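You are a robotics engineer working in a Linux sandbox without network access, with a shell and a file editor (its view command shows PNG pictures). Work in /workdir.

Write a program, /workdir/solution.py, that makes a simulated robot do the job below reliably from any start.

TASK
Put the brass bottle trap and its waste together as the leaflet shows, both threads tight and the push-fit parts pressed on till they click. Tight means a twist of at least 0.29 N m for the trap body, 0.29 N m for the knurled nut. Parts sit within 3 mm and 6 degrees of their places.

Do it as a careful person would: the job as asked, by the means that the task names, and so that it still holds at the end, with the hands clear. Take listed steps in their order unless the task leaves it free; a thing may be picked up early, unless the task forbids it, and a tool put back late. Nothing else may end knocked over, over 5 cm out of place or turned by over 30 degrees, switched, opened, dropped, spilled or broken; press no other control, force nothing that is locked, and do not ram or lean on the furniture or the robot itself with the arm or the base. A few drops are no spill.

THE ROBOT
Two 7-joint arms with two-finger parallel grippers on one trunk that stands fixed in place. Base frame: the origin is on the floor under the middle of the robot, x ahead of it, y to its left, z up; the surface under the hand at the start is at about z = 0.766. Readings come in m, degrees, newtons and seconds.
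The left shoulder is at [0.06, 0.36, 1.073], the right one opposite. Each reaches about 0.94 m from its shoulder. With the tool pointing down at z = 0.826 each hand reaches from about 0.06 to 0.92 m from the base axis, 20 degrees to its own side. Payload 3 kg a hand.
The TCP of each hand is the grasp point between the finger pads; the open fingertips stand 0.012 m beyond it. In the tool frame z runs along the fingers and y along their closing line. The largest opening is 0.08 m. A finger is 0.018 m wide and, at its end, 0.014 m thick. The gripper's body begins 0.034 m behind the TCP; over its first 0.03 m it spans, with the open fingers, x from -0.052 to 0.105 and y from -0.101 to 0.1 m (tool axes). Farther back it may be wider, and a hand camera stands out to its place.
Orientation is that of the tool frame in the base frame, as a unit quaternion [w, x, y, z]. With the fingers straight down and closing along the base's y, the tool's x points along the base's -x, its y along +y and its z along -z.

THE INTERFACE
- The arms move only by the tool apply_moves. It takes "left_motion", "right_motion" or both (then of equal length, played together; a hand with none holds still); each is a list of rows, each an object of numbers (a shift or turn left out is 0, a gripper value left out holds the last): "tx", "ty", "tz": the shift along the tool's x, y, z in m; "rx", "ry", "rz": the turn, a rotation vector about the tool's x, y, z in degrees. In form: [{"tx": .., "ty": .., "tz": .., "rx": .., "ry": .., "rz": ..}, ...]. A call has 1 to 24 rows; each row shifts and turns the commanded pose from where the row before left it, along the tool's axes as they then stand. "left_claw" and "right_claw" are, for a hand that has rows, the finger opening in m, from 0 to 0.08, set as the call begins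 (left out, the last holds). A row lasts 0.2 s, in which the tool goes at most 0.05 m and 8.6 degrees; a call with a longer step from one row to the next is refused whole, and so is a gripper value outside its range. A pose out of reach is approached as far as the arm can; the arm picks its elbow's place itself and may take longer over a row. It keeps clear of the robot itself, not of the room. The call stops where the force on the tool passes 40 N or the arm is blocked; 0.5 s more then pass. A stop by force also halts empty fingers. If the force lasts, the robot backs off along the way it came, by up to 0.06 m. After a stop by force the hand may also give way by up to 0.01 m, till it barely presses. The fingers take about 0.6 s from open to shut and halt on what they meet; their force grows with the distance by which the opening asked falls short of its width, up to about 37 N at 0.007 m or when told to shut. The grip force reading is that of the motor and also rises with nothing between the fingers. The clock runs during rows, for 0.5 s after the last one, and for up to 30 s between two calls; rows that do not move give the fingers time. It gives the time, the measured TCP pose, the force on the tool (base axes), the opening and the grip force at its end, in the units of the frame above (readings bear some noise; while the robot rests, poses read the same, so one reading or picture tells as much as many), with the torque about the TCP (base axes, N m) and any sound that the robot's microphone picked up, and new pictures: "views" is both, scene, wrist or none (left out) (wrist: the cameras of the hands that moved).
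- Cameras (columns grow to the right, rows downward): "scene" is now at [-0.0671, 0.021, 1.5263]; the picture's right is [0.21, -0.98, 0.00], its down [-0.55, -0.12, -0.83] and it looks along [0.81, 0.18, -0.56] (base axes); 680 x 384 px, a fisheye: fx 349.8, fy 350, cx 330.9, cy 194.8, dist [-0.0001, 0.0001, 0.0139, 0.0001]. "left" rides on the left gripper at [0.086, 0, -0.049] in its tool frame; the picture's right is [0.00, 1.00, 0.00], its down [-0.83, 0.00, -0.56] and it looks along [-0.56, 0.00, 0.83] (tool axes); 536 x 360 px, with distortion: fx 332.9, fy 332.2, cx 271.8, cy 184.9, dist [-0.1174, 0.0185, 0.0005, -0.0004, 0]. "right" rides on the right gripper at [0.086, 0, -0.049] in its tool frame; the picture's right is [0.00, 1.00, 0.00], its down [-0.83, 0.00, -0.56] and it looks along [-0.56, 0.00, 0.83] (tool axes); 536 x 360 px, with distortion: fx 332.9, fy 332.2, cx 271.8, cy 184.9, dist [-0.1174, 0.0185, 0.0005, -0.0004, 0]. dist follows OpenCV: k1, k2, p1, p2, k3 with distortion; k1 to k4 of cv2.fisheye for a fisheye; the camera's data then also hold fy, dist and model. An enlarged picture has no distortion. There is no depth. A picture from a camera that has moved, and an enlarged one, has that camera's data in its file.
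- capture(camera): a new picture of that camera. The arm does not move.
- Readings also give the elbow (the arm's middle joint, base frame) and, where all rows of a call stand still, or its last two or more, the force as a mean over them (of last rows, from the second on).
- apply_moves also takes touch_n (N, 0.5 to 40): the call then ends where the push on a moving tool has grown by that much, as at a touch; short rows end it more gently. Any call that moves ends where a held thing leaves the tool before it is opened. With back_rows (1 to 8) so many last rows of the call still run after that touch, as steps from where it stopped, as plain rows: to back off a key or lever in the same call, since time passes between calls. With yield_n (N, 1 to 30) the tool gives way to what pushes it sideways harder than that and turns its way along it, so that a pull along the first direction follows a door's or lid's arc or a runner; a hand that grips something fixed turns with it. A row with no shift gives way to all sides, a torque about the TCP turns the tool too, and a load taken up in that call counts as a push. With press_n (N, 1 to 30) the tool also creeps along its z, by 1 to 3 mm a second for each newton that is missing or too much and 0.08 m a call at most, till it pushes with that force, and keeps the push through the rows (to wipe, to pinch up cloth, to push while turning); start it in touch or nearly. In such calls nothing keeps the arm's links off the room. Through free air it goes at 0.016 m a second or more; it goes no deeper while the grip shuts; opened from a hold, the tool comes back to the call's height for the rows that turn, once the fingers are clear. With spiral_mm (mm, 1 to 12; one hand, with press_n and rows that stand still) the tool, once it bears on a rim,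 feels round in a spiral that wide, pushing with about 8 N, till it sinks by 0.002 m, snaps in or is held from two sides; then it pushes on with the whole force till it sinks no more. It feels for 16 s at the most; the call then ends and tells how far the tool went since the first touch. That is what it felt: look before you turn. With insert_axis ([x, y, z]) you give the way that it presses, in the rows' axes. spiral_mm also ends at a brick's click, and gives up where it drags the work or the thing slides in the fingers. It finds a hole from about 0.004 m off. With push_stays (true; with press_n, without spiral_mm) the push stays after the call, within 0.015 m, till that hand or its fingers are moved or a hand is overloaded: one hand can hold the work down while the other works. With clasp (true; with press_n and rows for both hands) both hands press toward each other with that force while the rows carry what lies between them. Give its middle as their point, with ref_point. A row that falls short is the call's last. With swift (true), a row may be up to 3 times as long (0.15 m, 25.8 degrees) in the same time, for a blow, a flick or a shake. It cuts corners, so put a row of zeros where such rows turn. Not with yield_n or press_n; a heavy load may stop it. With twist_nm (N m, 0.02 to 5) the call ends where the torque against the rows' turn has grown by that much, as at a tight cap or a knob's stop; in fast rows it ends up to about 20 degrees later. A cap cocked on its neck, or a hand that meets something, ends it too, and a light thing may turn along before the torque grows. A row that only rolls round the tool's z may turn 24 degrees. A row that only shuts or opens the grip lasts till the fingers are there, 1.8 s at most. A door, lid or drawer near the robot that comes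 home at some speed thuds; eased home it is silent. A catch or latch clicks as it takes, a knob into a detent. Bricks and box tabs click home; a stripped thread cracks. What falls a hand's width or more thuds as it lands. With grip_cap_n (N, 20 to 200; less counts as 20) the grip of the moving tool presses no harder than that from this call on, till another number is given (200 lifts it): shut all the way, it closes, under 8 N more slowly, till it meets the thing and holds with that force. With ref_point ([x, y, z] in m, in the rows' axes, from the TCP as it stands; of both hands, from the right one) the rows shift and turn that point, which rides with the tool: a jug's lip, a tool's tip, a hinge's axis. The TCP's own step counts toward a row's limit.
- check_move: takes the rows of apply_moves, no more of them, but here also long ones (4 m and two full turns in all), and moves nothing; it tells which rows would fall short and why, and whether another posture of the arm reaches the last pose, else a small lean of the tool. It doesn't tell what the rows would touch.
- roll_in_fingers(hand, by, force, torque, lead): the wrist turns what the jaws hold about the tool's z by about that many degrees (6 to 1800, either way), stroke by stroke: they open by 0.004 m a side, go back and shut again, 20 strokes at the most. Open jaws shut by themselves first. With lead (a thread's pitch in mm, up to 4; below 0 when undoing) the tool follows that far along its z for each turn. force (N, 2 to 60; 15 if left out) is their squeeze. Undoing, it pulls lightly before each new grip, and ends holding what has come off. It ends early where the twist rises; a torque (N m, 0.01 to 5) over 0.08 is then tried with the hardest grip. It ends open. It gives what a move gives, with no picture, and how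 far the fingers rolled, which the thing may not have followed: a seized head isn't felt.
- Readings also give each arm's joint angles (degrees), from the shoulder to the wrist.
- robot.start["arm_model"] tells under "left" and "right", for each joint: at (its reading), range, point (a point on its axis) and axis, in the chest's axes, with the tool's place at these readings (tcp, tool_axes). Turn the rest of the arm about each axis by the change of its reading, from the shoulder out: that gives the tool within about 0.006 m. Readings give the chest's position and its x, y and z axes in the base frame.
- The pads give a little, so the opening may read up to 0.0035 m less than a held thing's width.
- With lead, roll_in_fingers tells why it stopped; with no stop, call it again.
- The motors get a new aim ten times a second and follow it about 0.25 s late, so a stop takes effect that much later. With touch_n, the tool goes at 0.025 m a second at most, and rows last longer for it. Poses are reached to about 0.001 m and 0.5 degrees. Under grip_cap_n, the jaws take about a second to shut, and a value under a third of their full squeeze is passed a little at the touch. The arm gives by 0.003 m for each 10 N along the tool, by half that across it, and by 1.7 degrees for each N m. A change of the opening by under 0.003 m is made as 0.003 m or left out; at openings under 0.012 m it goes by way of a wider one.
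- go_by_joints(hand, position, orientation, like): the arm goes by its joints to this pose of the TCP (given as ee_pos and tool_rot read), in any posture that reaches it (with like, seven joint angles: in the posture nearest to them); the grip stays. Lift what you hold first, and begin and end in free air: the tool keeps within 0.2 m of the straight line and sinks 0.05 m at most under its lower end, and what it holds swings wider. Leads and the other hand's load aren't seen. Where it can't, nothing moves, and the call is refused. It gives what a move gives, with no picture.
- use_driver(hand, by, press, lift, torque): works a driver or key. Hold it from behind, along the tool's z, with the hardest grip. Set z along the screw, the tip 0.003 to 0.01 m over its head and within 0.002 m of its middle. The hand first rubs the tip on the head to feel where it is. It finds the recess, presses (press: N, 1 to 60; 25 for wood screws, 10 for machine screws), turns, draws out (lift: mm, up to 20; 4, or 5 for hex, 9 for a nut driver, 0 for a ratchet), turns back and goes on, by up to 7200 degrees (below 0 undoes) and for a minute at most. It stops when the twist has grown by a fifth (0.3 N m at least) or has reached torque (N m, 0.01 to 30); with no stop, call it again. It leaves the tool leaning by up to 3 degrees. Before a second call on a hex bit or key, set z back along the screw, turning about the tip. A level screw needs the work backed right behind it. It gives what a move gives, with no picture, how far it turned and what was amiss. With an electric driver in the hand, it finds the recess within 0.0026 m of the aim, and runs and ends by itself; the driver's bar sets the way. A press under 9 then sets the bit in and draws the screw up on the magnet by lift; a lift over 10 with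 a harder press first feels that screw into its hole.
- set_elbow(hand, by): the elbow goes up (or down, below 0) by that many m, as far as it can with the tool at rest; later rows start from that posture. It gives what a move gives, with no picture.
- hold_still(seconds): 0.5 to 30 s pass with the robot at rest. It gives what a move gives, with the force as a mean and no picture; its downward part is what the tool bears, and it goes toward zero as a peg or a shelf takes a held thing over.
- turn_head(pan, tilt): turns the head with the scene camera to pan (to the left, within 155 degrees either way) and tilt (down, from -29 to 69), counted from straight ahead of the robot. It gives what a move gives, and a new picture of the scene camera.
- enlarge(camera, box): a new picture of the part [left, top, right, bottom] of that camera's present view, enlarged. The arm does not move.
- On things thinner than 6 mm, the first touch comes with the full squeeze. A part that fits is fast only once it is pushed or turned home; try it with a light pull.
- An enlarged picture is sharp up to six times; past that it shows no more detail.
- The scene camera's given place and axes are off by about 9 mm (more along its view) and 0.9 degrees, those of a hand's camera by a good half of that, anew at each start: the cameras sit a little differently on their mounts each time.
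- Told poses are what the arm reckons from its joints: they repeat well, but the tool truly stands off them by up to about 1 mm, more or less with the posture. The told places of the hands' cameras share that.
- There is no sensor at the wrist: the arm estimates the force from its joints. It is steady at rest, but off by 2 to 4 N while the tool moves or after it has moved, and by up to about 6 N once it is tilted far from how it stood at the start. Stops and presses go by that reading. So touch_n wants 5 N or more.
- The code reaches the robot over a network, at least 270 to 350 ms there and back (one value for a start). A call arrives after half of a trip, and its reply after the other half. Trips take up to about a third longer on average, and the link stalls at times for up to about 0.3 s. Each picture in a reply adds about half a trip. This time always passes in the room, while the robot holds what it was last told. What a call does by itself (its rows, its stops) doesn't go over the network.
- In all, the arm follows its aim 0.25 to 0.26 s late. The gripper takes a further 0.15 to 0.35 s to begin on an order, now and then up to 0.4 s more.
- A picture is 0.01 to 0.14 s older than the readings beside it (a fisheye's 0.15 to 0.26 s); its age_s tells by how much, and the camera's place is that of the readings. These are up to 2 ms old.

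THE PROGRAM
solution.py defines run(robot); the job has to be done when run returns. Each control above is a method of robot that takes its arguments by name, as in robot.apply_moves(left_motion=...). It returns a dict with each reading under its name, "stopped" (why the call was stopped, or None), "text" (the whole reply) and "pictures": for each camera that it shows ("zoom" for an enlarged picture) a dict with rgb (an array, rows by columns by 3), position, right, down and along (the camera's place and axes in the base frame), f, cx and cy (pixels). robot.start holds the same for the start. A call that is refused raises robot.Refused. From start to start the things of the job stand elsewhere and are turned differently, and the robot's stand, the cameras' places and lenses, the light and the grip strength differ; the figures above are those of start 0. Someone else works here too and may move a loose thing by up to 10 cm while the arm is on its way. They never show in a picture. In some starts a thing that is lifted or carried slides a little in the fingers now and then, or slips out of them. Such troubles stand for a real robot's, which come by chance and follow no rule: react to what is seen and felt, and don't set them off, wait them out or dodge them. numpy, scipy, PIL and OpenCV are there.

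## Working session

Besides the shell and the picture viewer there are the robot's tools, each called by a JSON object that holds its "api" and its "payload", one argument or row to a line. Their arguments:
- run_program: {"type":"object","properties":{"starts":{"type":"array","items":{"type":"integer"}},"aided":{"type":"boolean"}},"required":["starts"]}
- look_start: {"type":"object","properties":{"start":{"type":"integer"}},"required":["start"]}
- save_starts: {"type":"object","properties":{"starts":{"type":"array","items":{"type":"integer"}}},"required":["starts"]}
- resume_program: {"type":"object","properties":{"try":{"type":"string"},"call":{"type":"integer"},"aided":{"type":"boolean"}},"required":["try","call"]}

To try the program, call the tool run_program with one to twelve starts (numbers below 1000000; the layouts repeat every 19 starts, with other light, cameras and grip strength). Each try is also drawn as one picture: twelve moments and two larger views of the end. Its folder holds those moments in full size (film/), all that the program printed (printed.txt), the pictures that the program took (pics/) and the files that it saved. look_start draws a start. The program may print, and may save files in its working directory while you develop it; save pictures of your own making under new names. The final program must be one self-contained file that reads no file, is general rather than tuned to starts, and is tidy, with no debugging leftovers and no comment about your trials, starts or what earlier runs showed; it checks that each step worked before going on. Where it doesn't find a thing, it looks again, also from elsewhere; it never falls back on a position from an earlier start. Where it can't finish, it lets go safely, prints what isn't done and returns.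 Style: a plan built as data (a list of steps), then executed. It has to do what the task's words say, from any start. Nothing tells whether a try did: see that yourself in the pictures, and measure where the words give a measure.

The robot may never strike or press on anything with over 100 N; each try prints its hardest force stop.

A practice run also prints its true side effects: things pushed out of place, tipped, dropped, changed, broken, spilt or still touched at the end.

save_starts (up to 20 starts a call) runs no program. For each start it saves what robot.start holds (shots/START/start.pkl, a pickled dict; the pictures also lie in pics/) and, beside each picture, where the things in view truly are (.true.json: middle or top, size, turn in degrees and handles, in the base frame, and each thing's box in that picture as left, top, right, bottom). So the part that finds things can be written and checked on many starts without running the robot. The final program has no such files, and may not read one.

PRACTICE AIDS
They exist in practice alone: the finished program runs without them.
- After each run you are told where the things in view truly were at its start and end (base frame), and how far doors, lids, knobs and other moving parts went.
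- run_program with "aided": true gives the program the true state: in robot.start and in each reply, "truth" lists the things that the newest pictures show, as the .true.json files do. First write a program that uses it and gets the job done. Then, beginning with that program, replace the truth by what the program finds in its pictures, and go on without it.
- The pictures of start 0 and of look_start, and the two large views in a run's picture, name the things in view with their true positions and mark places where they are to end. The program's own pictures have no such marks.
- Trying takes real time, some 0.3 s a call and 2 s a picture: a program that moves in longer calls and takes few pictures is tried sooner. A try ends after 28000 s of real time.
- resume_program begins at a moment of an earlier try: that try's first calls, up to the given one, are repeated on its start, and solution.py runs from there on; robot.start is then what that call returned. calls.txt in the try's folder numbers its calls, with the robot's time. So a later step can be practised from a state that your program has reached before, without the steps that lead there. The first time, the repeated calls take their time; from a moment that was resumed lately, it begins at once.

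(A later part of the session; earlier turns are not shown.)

{"api": "run_program", "payload": {
  "starts": [239,240,241,242,243,244,245,246,247,248]
}}

```text
start 239: the program ran to its end; ended at 894 s after 398 calls; force stops 0; side effects: none; picture: runs/036_start239/film.png
truly, at the start (base frame, m): black seal middle [0.628, 0.16, 0.785], turned -90.0 degrees; inlet tube middle [0.858, 0.135, 0.83], turned -90.0 degrees; blue washer middle [0.705, 0.17, 0.786], turned -90.0 degrees; white seal middle [0.633, -0.19, 0.786], turned -90.0 degrees; hair catcher middle [0.718, -0.09, 0.793], turned -90.0 degrees; trap body middle [0.783, 0.174, 0.808], turned -90.0 degrees; knurled nut middle [0.72, -0.165, 0.784], turned -90.0 degrees; waste body middle [0.633, -0.1, 0.8], turned -90.0 degrees; waste flange middle [0.633, -0.28, 0.784], turned -90.0 degrees; waste dome middle [0.72, -0.255, 0.783], turned -90.0 degrees; wad of toilet paper middle [0.63, 0.288, 0.783], turned 8.0 degrees; lid middle [0.7, 0.36, 0.814], turned -90.0 degrees; wad of toilet paper middle [0.724, 0.278, 0.785], turned 121.0 degrees; face cream jar middle [0.7, 0.36, 0.791], turned -90.0 degrees; toothbrush middle [0.62, 0.43, 0.774], turned 92.0 degrees; trap bottle middle [0.683, 0.025, 0.816], turned -90.0 degrees
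truly, at the end (base frame, m): black seal middle [0.684, 0.024, 0.843], turned -108.0 degrees; inlet tube middle [0.683, 0.024, 0.923], turned -107.0 degrees; blue washer middle [0.683, 0.024, 0.915], turned -168.0 degrees; white seal middle [0.683, 0.024, 1.009], turned -109.0 degrees; hair catcher middle [0.683, 0.024, 1.018], turned -10.0 degrees; trap body middle [0.683, 0.008, 0.879], turned -91.0 degrees; knurled nut middle [0.683, 0.024, 0.912], turned -61.0 degrees; waste body middle [0.683, 0.024, 0.987], turned -82.0 degrees; waste flange middle [0.683, 0.024, 1.009], turned -66.0 degrees; waste dome middle [0.683, 0.024, 1.035], turned -60.0 degrees; toothbrush middle [0.62, 0.43, 0.774], turned 92.0 degrees; wad of toilet paper middle [0.63, 0.288, 0.783], turned 8.0 degrees
Trying to put the inlet tube on the trap body: the fingers shut to 1.7 mm
The trap is put together.

start 240: the program ran to its end; ended at 912 s after 378 calls; force stops 0; side effects: none; picture: runs/036_start240/film.png
truly, at the start (base frame, m): black seal middle [0.628, 0.26, 0.785], turned -90.0 degrees; inlet tube middle [0.858, 0.235, 0.83], turned -90.0 degrees; blue washer middle [0.705, 0.27, 0.786], turned -90.0 degrees; white seal middle [0.633, -0.09, 0.786], turned -90.0 degrees; hair catcher middle [0.718, 0.01, 0.793], turned -90.0 degrees; trap body middle [0.783, 0.274, 0.808], turned -90.0 degrees; knurled nut middle [0.72, -0.065, 0.784], turned -90.0 degrees; waste body middle [0.633, 0.0, 0.8], turned -90.0 degrees; waste flange middle [0.633, -0.18, 0.784], turned -90.0 degrees; waste dome middle [0.72, -0.155, 0.783], turned -90.0 degrees; wad of toilet paper middle [0.63, 0.388, 0.783], turned 8.0 degrees; wad of toilet paper middle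 [0.724, 0.378, 0.785], turned 121.0 degrees; lid middle [0.7, 0.46, 0.814], turned -90.0 degrees; trap bottle middle [0.683, 0.125, 0.816], turned -90.0 degrees; face cream jar middle [0.7, 0.46, 0.791], turned -90.0 degrees; bottle trap leaflet middle [0.835, -0.035, 0.923], turned -90.0 degrees
truly, at the end (base frame, m): black seal middle [0.685, 0.124, 0.843], turned -95.0 degrees; inlet tube middle [0.685, 0.124, 0.923], turned -70.0 degrees; blue washer middle [0.685, 0.124, 0.915], turned -142.0 degrees; white seal middle [0.685, 0.124, 1.009], turned -79.0 degrees; hair catcher middle [0.685, 0.124, 1.018], turned -80.0 degrees; trap body middle [0.684, 0.109, 0.879], turned -92.0 degrees; knurled nut middle [0.685, 0.124, 0.912], turned -60.0 degrees; waste body middle [0.685, 0.124, 0.987], turned -80.0 degrees; waste flange middle [0.685, 0.124, 1.009], turned -99.0 degrees; waste dome middle [0.685, 0.124, 1.035], turned -60.0 degrees; wad of toilet paper middle [0.63, 0.388, 0.783], turned 8.0 degrees; toothbrush middle [0.62, 0.53, 0.774], turned 92.0 degrees
The trap is put together.

start 241: the program ran to its end; ended at 861 s after 363 calls; force stops 0; side effects: none; picture: runs/036_start241/film.png
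truly, at the start (base frame, m): black seal middle [0.528, 0.16, 0.785], turned -90.0 degrees; inlet tube middle [0.758, 0.135, 0.83], turned -90.0 degrees; blue washer middle [0.605, 0.17, 0.786], turned -90.0 degrees; white seal middle [0.533, -0.19, 0.786], turned -90.0 degrees; hair catcher middle [0.618, -0.09, 0.793], turned -90.0 degrees; trap body middle [0.683, 0.174, 0.808], turned -90.0 degrees; knurled nut middle [0.62, -0.165, 0.784], turned -90.0 degrees; waste body middle [0.533, -0.1, 0.8], turned -90.0 degrees; waste flange middle [0.533, -0.28, 0.784], turned -90.0 degrees; waste dome middle [0.62, -0.255, 0.783], turned -90.0 degrees; bottle trap leaflet middle [0.735, -0.135, 0.923], turned -90.0 degrees; wad of toilet paper middle [0.624, 0.278, 0.785], turned 121.0 degrees; lid middle [0.6, 0.36, 0.814], turned -90.0 degrees; wad of toilet paper middle [0.53, 0.288, 0.783], turned 8.0 degrees; face cream jar middle [0.6, 0.36, 0.791], turned -90.0 degrees; trap bottle middle [0.583, 0.025, 0.816], turned -90.0 degrees
truly, at the end (base frame, m): black seal middle [0.583, 0.026, 0.843], turned -99.0 degrees; inlet tube middle [0.583, 0.026, 0.923], turned -112.0 degrees; blue washer middle [0.584, 0.026, 0.915], turned -153.0 degrees; white seal middle [0.583, 0.026, 1.009], turned -90.0 degrees; hair catcher middle [0.583, 0.026, 1.018], turned -20.0 degrees; trap body middle [0.582, 0.01, 0.879], turned -93.0 degrees; knurled nut middle [0.583, 0.026, 0.912], turned -63.0 degrees; waste body middle [0.583, 0.026, 0.987], turned -46.0 degrees; waste flange middle [0.583, 0.026, 1.009], turned -80.0 degrees; waste dome middle [0.583, 0.026, 1.035], turned -40.0 degrees; toothbrush middle [0.52, 0.43, 0.774], turned 92.0 degrees; wad of toilet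 paper middle [0.53, 0.288, 0.783], turned 8.0 degrees; lid middle [0.6, 0.36, 0.814], turned -90.0 degrees; face cream jar middle [0.6, 0.36, 0.791], turned -90.0 degrees; nail brush middle [0.62, 0.51, 0.783], turned -100.0 degrees; sponge middle [0.54, 0.63, 0.782]
truly, parts that move: spray bottle trigger turns from 0 (shut) to 20 (open) degrees: -0 at the start, -0 to -0 on the way, -0 at the end
The trap is put together.

start 242: the program ran to its end; ended at 885 s after 385 calls; force stops 4, the hardest at 51 N; side effects: none; picture: runs/036_start242/film.png
truly, at the start (base frame, m): black seal middle [0.578, 0.21, 0.785], turned -90.0 degrees; inlet tube middle [0.808, 0.185, 0.83], turned -90.0 degrees; blue washer middle [0.655, 0.22, 0.786], turned -90.0 degrees; white seal middle [0.583, -0.14, 0.786], turned -90.0 degrees; hair catcher middle [0.668, -0.04, 0.793], turned -90.0 degrees; trap body middle [0.733, 0.224, 0.808], turned -90.0 degrees; knurled nut middle [0.67, -0.115, 0.784], turned -90.0 degrees; waste body middle [0.583, -0.05, 0.8], turned -90.0 degrees; waste flange middle [0.583, -0.23, 0.784], turned -90.0 degrees; waste dome middle [0.67, -0.205, 0.783], turned -90.0 degrees; bottle trap leaflet middle [0.785, -0.085, 0.923], turned -90.0 degrees; wad of toilet paper middle [0.58, 0.338, 0.783], turned 8.0 degrees; trap bottle middle [0.633, 0.075, 0.816], turned -90.0 degrees; wad of toilet paper middle [0.674, 0.328, 0.785], turned 121.0 degrees; lid middle [0.65, 0.41, 0.814], turned -90.0 degrees; bottle trap board middle [0.688, -0.005, 0.779], turned -90.0 degrees
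truly, at the end (base frame, m): black seal middle [0.633, 0.076, 0.843], turned -97.0 degrees; inlet tube middle [0.633, 0.075, 0.923], turned -124.0 degrees; blue washer middle [0.633, 0.076, 0.915], turned 165.0 degrees; white seal middle [0.633, 0.075, 1.009], turned -108.0 degrees; hair catcher middle [0.633, 0.075, 1.018], turned -8.0 degrees; trap body middle [0.632, 0.06, 0.879], turned -93.0 degrees; knurled nut middle [0.633, 0.076, 0.912], turned -55.0 degrees; waste body middle [0.633, 0.075, 0.987], turned -70.0 degrees; waste flange middle [0.633, 0.075, 1.009], turned -68.0 degrees; waste dome middle [0.633, 0.075, 1.035], turned -40.0 degrees; toothbrush middle [0.57, 0.48, 0.774], turned 92.0 degrees; wad of toilet paper middle [0.58, 0.338, 0.783], turned 8.0 degrees; lid middle [0.65, 0.41, 0.814], turned -90.0 degrees; face cream jar middle [0.65, 0.41, 0.791], turned -90.0 degrees
truly, parts that move: right wall cupboard door turns from 0 (shut) to 108 (open) degrees: 0 at the start, 0 to 0 on the way, -0 at the end; left wall cupboard door turns from 0 (shut) to 108 (open) degrees: 0 at the start, 0 to 0 on the way, 0 at the end
Trying to put the inlet tube on the trap body: the left hand was stopped: stopped in row 9 (left hand): the force on the tool passed its limit at 40 N (the readings are from after the stop); the commanded pose is now the measured one
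Putting it back: the left hand was stopped: stopped (left hand): the force on the tool passed its limit at 51 N (the readings are from after the stop); the commanded pose is now the measured one
Trying to put the inlet tube on the trap body: the left hand was stopped: stopped (left hand): the force on the tool passed its limit at 40 N (the readings are from after the stop); the commanded pose is now the measured one
Putting it back: the left hand was stopped: stopped (left hand): the force on the tool passed its limit at 40 N (the readings are from after the stop); the commanded pose is now the measured one
The trap is put together.

start 243: the program ran to its end; ended at 1128 s after 459 calls; force stops 0; side effects: none; picture: runs/036_start243/film.png
truly, at the start (base frame, m): black seal middle [0.628, 0.21, 0.785], turned -90.0 degrees; inlet tube middle [0.858, 0.185, 0.83], turned -90.0 degrees; blue washer middle [0.705, 0.22, 0.786], turned -90.0 degrees; white seal middle [0.633, -0.14, 0.786], turned -90.0 degrees; hair catcher middle [0.718, -0.04, 0.793], turned -90.0 degrees; trap body middle [0.783, 0.224, 0.808], turned -90.0 degrees; knurled nut middle [0.72, -0.115, 0.784], turned -90.0 degrees; waste body middle [0.633, -0.05, 0.8], turned -90.0 degrees; waste flange middle [0.633, -0.23, 0.784], turned -90.0 degrees; waste dome middle [0.72, -0.205, 0.783], turned -90.0 degrees; wad of toilet paper middle [0.63, 0.338, 0.783], turned 8.0 degrees; lid middle [0.7, 0.41, 0.814], turned -90.0 degrees; wad of toilet paper middle [0.724, 0.328, 0.785], turned 121.0 degrees; face cream jar middle [0.7, 0.41, 0.791], turned -90.0 degrees; bottle trap leaflet middle [0.835, -0.085, 0.923], turned -90.0 degrees; toothbrush middle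 [0.62, 0.48, 0.774], turned 92.0 degrees
truly, at the end (base frame, m): black seal middle [0.682, 0.074, 0.843], turned -112.0 degrees; inlet tube middle [0.682, 0.074, 0.923], turned -100.0 degrees; blue washer middle [0.682, 0.075, 0.915], turned -156.0 degrees; white seal middle [0.682, 0.074, 1.009], turned -99.0 degrees; hair catcher middle [0.683, 0.075, 1.018], turned -9.0 degrees; trap body middle [0.682, 0.059, 0.879], turned -92.0 degrees; knurled nut middle [0.683, 0.074, 0.912], turned -64.0 degrees; waste body middle [0.682, 0.074, 0.987], turned -138.0 degrees; waste flange middle [0.682, 0.074, 1.009], turned -70.0 degrees; waste dome middle [0.683, 0.075, 1.035], turned -17.0 degrees; toothbrush middle [0.62, 0.48, 0.774], turned 92.0 degrees; wad of toilet paper middle [0.63, 0.338, 0.783], turned 8.0 degrees
truly, parts that move: top centre drawer slides from 0 (shut) to 420 (open) mm: 0 at the start, 0 to 0 on the way, 0 at the end; bench door turns from 0 (shut) to 100 (open) degrees: 0 at the start, 0 to 0 on the way, 0 at the end
Trying to put the black seal on the bottle: it slipped out of the fingers
Trying to put the inlet tube on the trap body: it slipped out of the fingers
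Trying to put the waste body on the inlet tube till it clicks: it slipped out of the fingers
Trying to put the waste body on the inlet tube till it clicks: it first had to be moved to where the fingers can get round it
Trying to put the dome on the hair catcher till it clicks: it slipped out of the fingers
Trying to put the dome on the hair catcher till it clicks: it first had to be moved to where the fingers can get round it
The trap is put together.

start 244: the program ran to its end; ended at 855 s after 362 calls; force stops 0; side effects: none; picture: runs/036_start244/film.png
truly, at the start (base frame, m): black seal middle [0.528, 0.16, 0.785], turned -90.0 degrees; inlet tube middle [0.758, 0.135, 0.83], turned -90.0 degrees; blue washer middle [0.605, 0.17, 0.786], turned -90.0 degrees; white seal middle [0.533, -0.19, 0.786], turned -90.0 degrees; hair catcher middle [0.618, -0.09, 0.793], turned -90.0 degrees; trap body middle [0.683, 0.174, 0.808], turned -90.0 degrees; knurled nut middle [0.62, -0.165, 0.784], turned -90.0 degrees; waste body middle [0.533, -0.1, 0.8], turned -90.0 degrees; waste flange middle [0.533, -0.28, 0.784], turned -90.0 degrees; waste dome middle [0.62, -0.255, 0.783], turned -90.0 degrees; bottle trap leaflet middle [0.735, -0.135, 0.923], turned -90.0 degrees; wad of toilet paper middle [0.624, 0.278, 0.785], turned 121.0 degrees; measuring jug middle [0.855, 0.245, 0.838], turned -94.0 degrees; lid middle [0.6, 0.36, 0.814], turned -90.0 degrees; wad of toilet paper middle [0.53, 0.288, 0.783], turned 8.0 degrees; face cream jar middle [0.6, 0.36, 0.791], turned -90.0 degrees
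truly, at the end (base frame, m): inlet tube middle [0.583, 0.026, 0.923], turned -133.0 degrees; blue washer middle [0.583, 0.026, 0.915], turned 162.0 degrees; white seal middle [0.583, 0.026, 1.009], turned -110.0 degrees; hair catcher middle [0.583, 0.027, 1.018], turned -19.0 degrees; trap body middle [0.582, 0.01, 0.879], turned -92.0 degrees; knurled nut middle [0.582, 0.026, 0.912], turned -63.0 degrees; waste body middle [0.583, 0.026, 0.987], turned -50.0 degrees; waste flange middle [0.583, 0.026, 1.009], turned -83.0 degrees; waste dome middle [0.583, 0.027, 1.035], turned -40.0 degrees; toothbrush middle [0.52, 0.43, 0.774], turned 92.0 degrees; wad of toilet paper middle [0.53, 0.288, 0.783], turned 8.0 degrees; lid middle [0.6, 0.36, 0.814], turned -90.0 degrees; face cream jar middle [0.6, 0.36, 0.791], turned -90.0 degrees; nail brush middle [0.62, 0.51, 0.783], turned -100.0 degrees; sponge middle [0.54, 0.63, 0.782]; wad of toilet paper middle [0.624, 0.278, 0.785], turned 121.0 degrees
truly, parts that move: spray bottle trigger turns from 0 (shut) to 20 (open) degrees: -0 at the start, -0 to -0 on the way, -0 at the end
The trap is put together.

start 245: the program ran to its end; ended at 840 s after 363 calls; force stops 2, the hardest at 40 N; side effects: none; picture: runs/036_start245/film.png
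truly, at the start (base frame, m): black seal middle [0.578, 0.21, 0.785], turned -90.0 degrees; inlet tube middle [0.808, 0.185, 0.83], turned -90.0 degrees; blue washer middle [0.655, 0.22, 0.786], turned -90.0 degrees; white seal middle [0.583, -0.14, 0.786], turned -90.0 degrees; hair catcher middle [0.668, -0.04, 0.793], turned -90.0 degrees; trap body middle [0.733, 0.224, 0.808], turned -90.0 degrees; knurled nut middle [0.67, -0.115, 0.784], turned -90.0 degrees; waste body middle [0.583, -0.05, 0.8], turned -90.0 degrees; waste flange middle [0.583, -0.23, 0.784], turned -90.0 degrees; waste dome middle [0.67, -0.205, 0.783], turned -90.0 degrees; bottle trap leaflet middle [0.785, -0.085, 0.923], turned -90.0 degrees; bottle trap board middle [0.688, -0.005, 0.779], turned -90.0 degrees; lid middle [0.65, 0.41, 0.814], turned -90.0 degrees; wad of toilet paper middle [0.674, 0.328, 0.785], turned 121.0 degrees; trap bottle middle [0.633, 0.075, 0.816], turned -90.0 degrees; wad of toilet paper middle [0.58, 0.338, 0.783], turned 8.0 degrees
truly, at the end (base frame, m): black seal middle [0.634, 0.074, 0.843], turned -112.0 degrees; inlet tube middle [0.635, 0.075, 0.923], turned -111.0 degrees; blue washer middle [0.635, 0.074, 0.915], turned 168.0 degrees; white seal middle [0.635, 0.074, 1.009], turned -111.0 degrees; hair catcher middle [0.635, 0.074, 1.018], turned -10.0 degrees; trap body middle [0.634, 0.059, 0.879], turned -91.0 degrees; knurled nut middle [0.634, 0.075, 0.912], turned -60.0 degrees; waste body middle [0.635, 0.075, 0.987], turned -71.0 degrees; waste flange middle [0.635, 0.075, 1.009], turned -60.0 degrees; waste dome middle [0.635, 0.074, 1.035], turned -40.0 degrees; toothbrush middle [0.57, 0.48, 0.774], turned 92.0 degrees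; wad of toilet paper middle [0.58, 0.338, 0.783], turned 8.0 degrees; lid middle [0.65, 0.41, 0.814], turned -90.0 degrees; face cream jar middle [0.65, 0.41, 0.791], turned -90.0 degrees
truly, parts that move: right wall cupboard door turns from 0 (shut) to 108 (open) degrees: 0 at the start, 0 to 0 on the way, -0 at the end
Trying to put the inlet tube on the trap body: the left hand was stopped: stopped in row 9 (left hand): the force on the tool passed its limit at 40 N (the readings are from after the stop); the commanded pose is now the measured one
Putting it back: the left hand was stopped: stopped (left hand): the force on the tool passed its limit at 40 N (the readings are from after the stop); the commanded pose is now the measured one
The trap is put together.

start 246: the program ran to its end; ended at 1032 s after 424 calls; force stops 0; side effects: none; picture: runs/036_start246/film.png
truly, at the start (base frame, m): black seal middle [0.628, 0.21, 0.785], turned -90.0 degrees; inlet tube middle [0.858, 0.185, 0.83], turned -90.0 degrees; blue washer middle [0.705, 0.22, 0.786], turned -90.0 degrees; white seal middle [0.633, -0.14, 0.786], turned -90.0 degrees; hair catcher middle [0.718, -0.04, 0.793], turned -90.0 degrees; trap body middle [0.783, 0.224, 0.808], turned -90.0 degrees; knurled nut middle [0.72, -0.115, 0.784], turned -90.0 degrees; waste body middle [0.633, -0.05, 0.8], turned -90.0 degrees; waste flange middle [0.633, -0.23, 0.784], turned -90.0 degrees; waste dome middle [0.72, -0.205, 0.783], turned -90.0 degrees; wad of toilet paper middle [0.63, 0.338, 0.783], turned 8.0 degrees; wad of toilet paper middle [0.724, 0.328, 0.785], turned 121.0 degrees; lid middle [0.7, 0.41, 0.814], turned -90.0 degrees; trap bottle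 middle [0.683, 0.075, 0.816], turned -90.0 degrees; face cream jar middle [0.7, 0.41, 0.791], turned -90.0 degrees; toothbrush middle [0.62, 0.48, 0.774], turned 92.0 degrees
truly, at the end (base frame, m): black seal middle [0.683, 0.076, 0.843], turned -101.0 degrees; inlet tube middle [0.684, 0.076, 0.923], turned -82.0 degrees; blue washer middle [0.684, 0.076, 0.915], turned -174.0 degrees; white seal middle [0.684, 0.076, 1.009], turned -131.0 degrees; hair catcher middle [0.683, 0.075, 1.018], turned -1.0 degrees; trap body middle [0.683, 0.06, 0.879], turned -93.0 degrees; knurled nut middle [0.683, 0.075, 0.912], turned -63.0 degrees; waste body middle [0.684, 0.076, 0.987], turned -80.0 degrees; waste flange middle [0.684, 0.076, 1.009], turned -33.0 degrees; waste dome middle [0.683, 0.075, 1.035], turned -60.0 degrees; toothbrush middle [0.62, 0.48, 0.774], turned 92.0 degrees; wad of toilet paper middle [0.63, 0.338, 0.783], turned 8.0 degrees
Trying to put the trap body on the bottle: it slipped out of the fingers
Trying to put the white seal on the waste body: it slipped out of the fingers
Trying to put the flange on the waste body till it clicks: it slipped out of the fingers
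The trap is put together.

start 247: the program ran to its end; ended at 873 s after 386 calls; force stops 0; side effects: none; picture: runs/036_start247/film.png
truly, at the start (base frame, m): black seal middle [0.528, 0.26, 0.785], turned -90.0 degrees; inlet tube middle [0.758, 0.235, 0.83], turned -90.0 degrees; blue washer middle [0.605, 0.27, 0.786], turned -90.0 degrees; white seal middle [0.533, -0.09, 0.786], turned -90.0 degrees; hair catcher middle [0.618, 0.01, 0.793], turned -90.0 degrees; trap body middle [0.683, 0.274, 0.808], turned -90.0 degrees; knurled nut middle [0.62, -0.065, 0.784], turned -90.0 degrees; waste body middle [0.533, 0.0, 0.8], turned -90.0 degrees; waste flange middle [0.533, -0.18, 0.784], turned -90.0 degrees; waste dome middle [0.62, -0.155, 0.783], turned -90.0 degrees; bottle trap leaflet middle [0.735, -0.035, 0.923], turned -90.0 degrees; wad of toilet paper middle [0.53, 0.388, 0.783], turned 8.0 degrees; trap bottle middle [0.583, 0.125, 0.816], turned -90.0 degrees; lid middle [0.6, 0.46, 0.814], turned -90.0 degrees; wad of toilet paper middle [0.624, 0.378, 0.785], turned 121.0 degrees; face cream jar middle [0.6, 0.46, 0.791], turned -90.0 degrees
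truly, at the end (base frame, m): black seal middle [0.582, 0.127, 0.843], turned -117.0 degrees; inlet tube middle [0.582, 0.126, 0.923], turned -92.0 degrees; blue washer middle [0.582, 0.126, 0.915], turned -153.0 degrees; white seal middle [0.582, 0.126, 1.009], turned -119.0 degrees; hair catcher middle [0.583, 0.126, 1.018], turned 1.0 degrees; trap body middle [0.581, 0.111, 0.879], turned -93.0 degrees; knurled nut middle [0.582, 0.126, 0.912], turned -54.0 degrees; waste body middle [0.582, 0.126, 0.987], turned -80.0 degrees; waste flange middle [0.582, 0.126, 1.009], turned -80.0 degrees; waste dome middle [0.583, 0.126, 1.035], turned -30.0 degrees; wad of toilet paper middle [0.53, 0.388, 0.783], turned 8.0 degrees; toothbrush middle [0.52, 0.53, 0.774], turned 92.0 degrees; lid middle [0.6, 0.46, 0.814], turned -90.0 degrees; face cream jar middle [0.6, 0.46, 0.791], turned -90.0 degrees; wad of toilet paper middle [0.624, 0.378, 0.785], turned 121.0 degrees
The trap is put together.

start 248: the program ran to its end; ended at 1043 s after 464 calls; force stops 0; side effects: none; picture: runs/036_start248/film.png
truly, at the start (base frame, m): black seal middle [0.528, 0.21, 0.785], turned -90.0 degrees; inlet tube middle [0.758, 0.185, 0.83], turned -90.0 degrees; blue washer middle [0.605, 0.22, 0.786], turned -90.0 degrees; white seal middle [0.533, -0.14, 0.786], turned -90.0 degrees; hair catcher middle [0.432, 0.1, 0.777], turned 178.0 degrees; trap body middle [0.683, 0.224, 0.808], turned -90.0 degrees; knurled nut middle [0.62, -0.115, 0.784], turned -90.0 degrees; waste body middle [0.533, -0.05, 0.8], turned -90.0 degrees; waste flange middle [0.533, -0.23, 0.784], turned -90.0 degrees; waste dome middle [0.62, -0.205, 0.783],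 turned -90.0 degrees; bottle trap leaflet middle [0.735, -0.085, 0.923], turned -90.0 degrees; bottle trap board middle [0.638, -0.005, 0.779], turned -90.0 degrees; trap bottle middle [0.583, 0.075, 0.816], turned -90.0 degrees; wad of toilet paper middle [0.53, 0.338, 0.783], turned 8.0 degrees; lid middle [0.6, 0.41, 0.814], turned -90.0 degrees; wad of toilet paper middle [0.624, 0.328, 0.785], turned 121.0 degrees
truly, at the end (base frame, m): black seal middle [0.583, 0.076, 0.843], turned -101.0 degrees; inlet tube middle [0.584, 0.076, 0.923], turned -107.0 degrees; blue washer middle [0.584, 0.075, 0.915], turned -174.0 degrees; white seal middle [0.583, 0.076, 1.009], turned -119.0 degrees; hair catcher middle [0.584, 0.076, 1.018], turned -35.0 degrees; trap body middle [0.582, 0.06, 0.879], turned -94.0 degrees; knurled nut middle [0.583, 0.076, 0.912], turned -52.0 degrees; waste body middle [0.584, 0.076, 0.987], turned -61.0 degrees; waste flange middle [0.584, 0.076, 1.009], turned -75.0 degrees; waste dome middle [0.584, 0.076, 1.035], turned -30.0 degrees; wad of toilet paper middle [0.53, 0.338, 0.783], turned 8.0 degrees; toothbrush middle [0.52, 0.48, 0.774], turned 92.0 degrees; lid middle [0.6, 0.41, 0.814], turned -90.0 degrees; face cream jar middle [0.6, 0.41, 0.791], turned -90.0 degrees; wad of toilet paper middle [0.624, 0.328, 0.785], turned 121.0 degrees; nail brush middle [0.62, 0.56, 0.783], turned -100.0 degrees
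truly, parts that move: top centre drawer slides from 0 (shut) to 420 (open) mm: 0 at the start, 0 to 0 on the way, 0 at the end
Trying to put the inlet tube on the trap body: it slipped out of the fingers
Trying to put the knurled nut on the inlet tube: it slipped out of the fingers
Trying to put the hair catcher on the flange: it slipped out of the fingers
The trap is put together.
```

```bash
cd /workdir; ls runs/036_start242; ls runs/036_start242/pics | wc -l; ls runs/036_start242/film; grep -n -i "stop" runs/036_start242/calls.txt | cut -c1-260 | head -40; head -c 1200 runs/036_start242/calls.txt
```

```text
calls.txt
film
film.png
pics
printed.txt
solution.py
134
00_0s.png
01_24s.png
02_65s.png
03_112s.png
04_164s.png
05_206s.png
06_293s.png
07_363s.png
08_510s.png
09_639s.png
10_831s.png
11_885s.png
1 2.2 s apply_moves
2 5.8 s apply_moves
3 7.2 s turn_head
4 7.8 s enlarge
5 18.0 s go_by_joints
6 20.2 s go_by_joints
7 20.5 s enlarge
8 24.4 s go_by_joints
9 24.7 s enlarge
10 28.8 s go_by_joints
11 29.1 s enlarge
12 32.2 s go_by_joints
13 32.5 s enlarge
14 39.1 s go_by_joints
15 41.6 s go_by_joints
16 44.7 s go_by_joints
17 46.7 s go_by_joints
18 47.0 s enlarge
19 51.4 s go_by_joints
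20 51.7 s enlarge
21 56.1 s go_by_joints
22 56.5 s enlarge
23 59.6 s go_by_joints
24 59.9 s enlarge
25 64.7 s go_by_joints
26 66.1 s apply_moves
27 69.3 s apply_moves
28 70.8 s apply_moves
29 71.8 s apply_moves
30 74.4 s go_by_joints
31 76.6 s go_by_joints
32 78.0 s turn_head
33 78.4 s enlarge
34 78.9 s enlarge
35 79.4 s enlarge
36 79.9 s enlarge
37 112.0 s go_by_joints
38 114.2 s go_by_joints
39 115.5 s apply_moves
40 115.8 s enlarge
41 117.7 s apply_moves
42 118.0 s enlarge
43 119.5 s apply_moves
44 121.6 s apply_moves
45 123.6 s apply_moves
46 125.2 s apply_moves
47 127.8 s apply_moves
48 129.2 s apply_moves
49 131.8 s apply_moves
50 133.4 s go_by_joints
51 134.5 s apply_moves
52 134.8 s enlarge
53 137.8 s apply_moves
54 140.2 s apply_moves
55 141.7 s apply_moves
56 143.1 s apply_moves
57 143.4 s 
```

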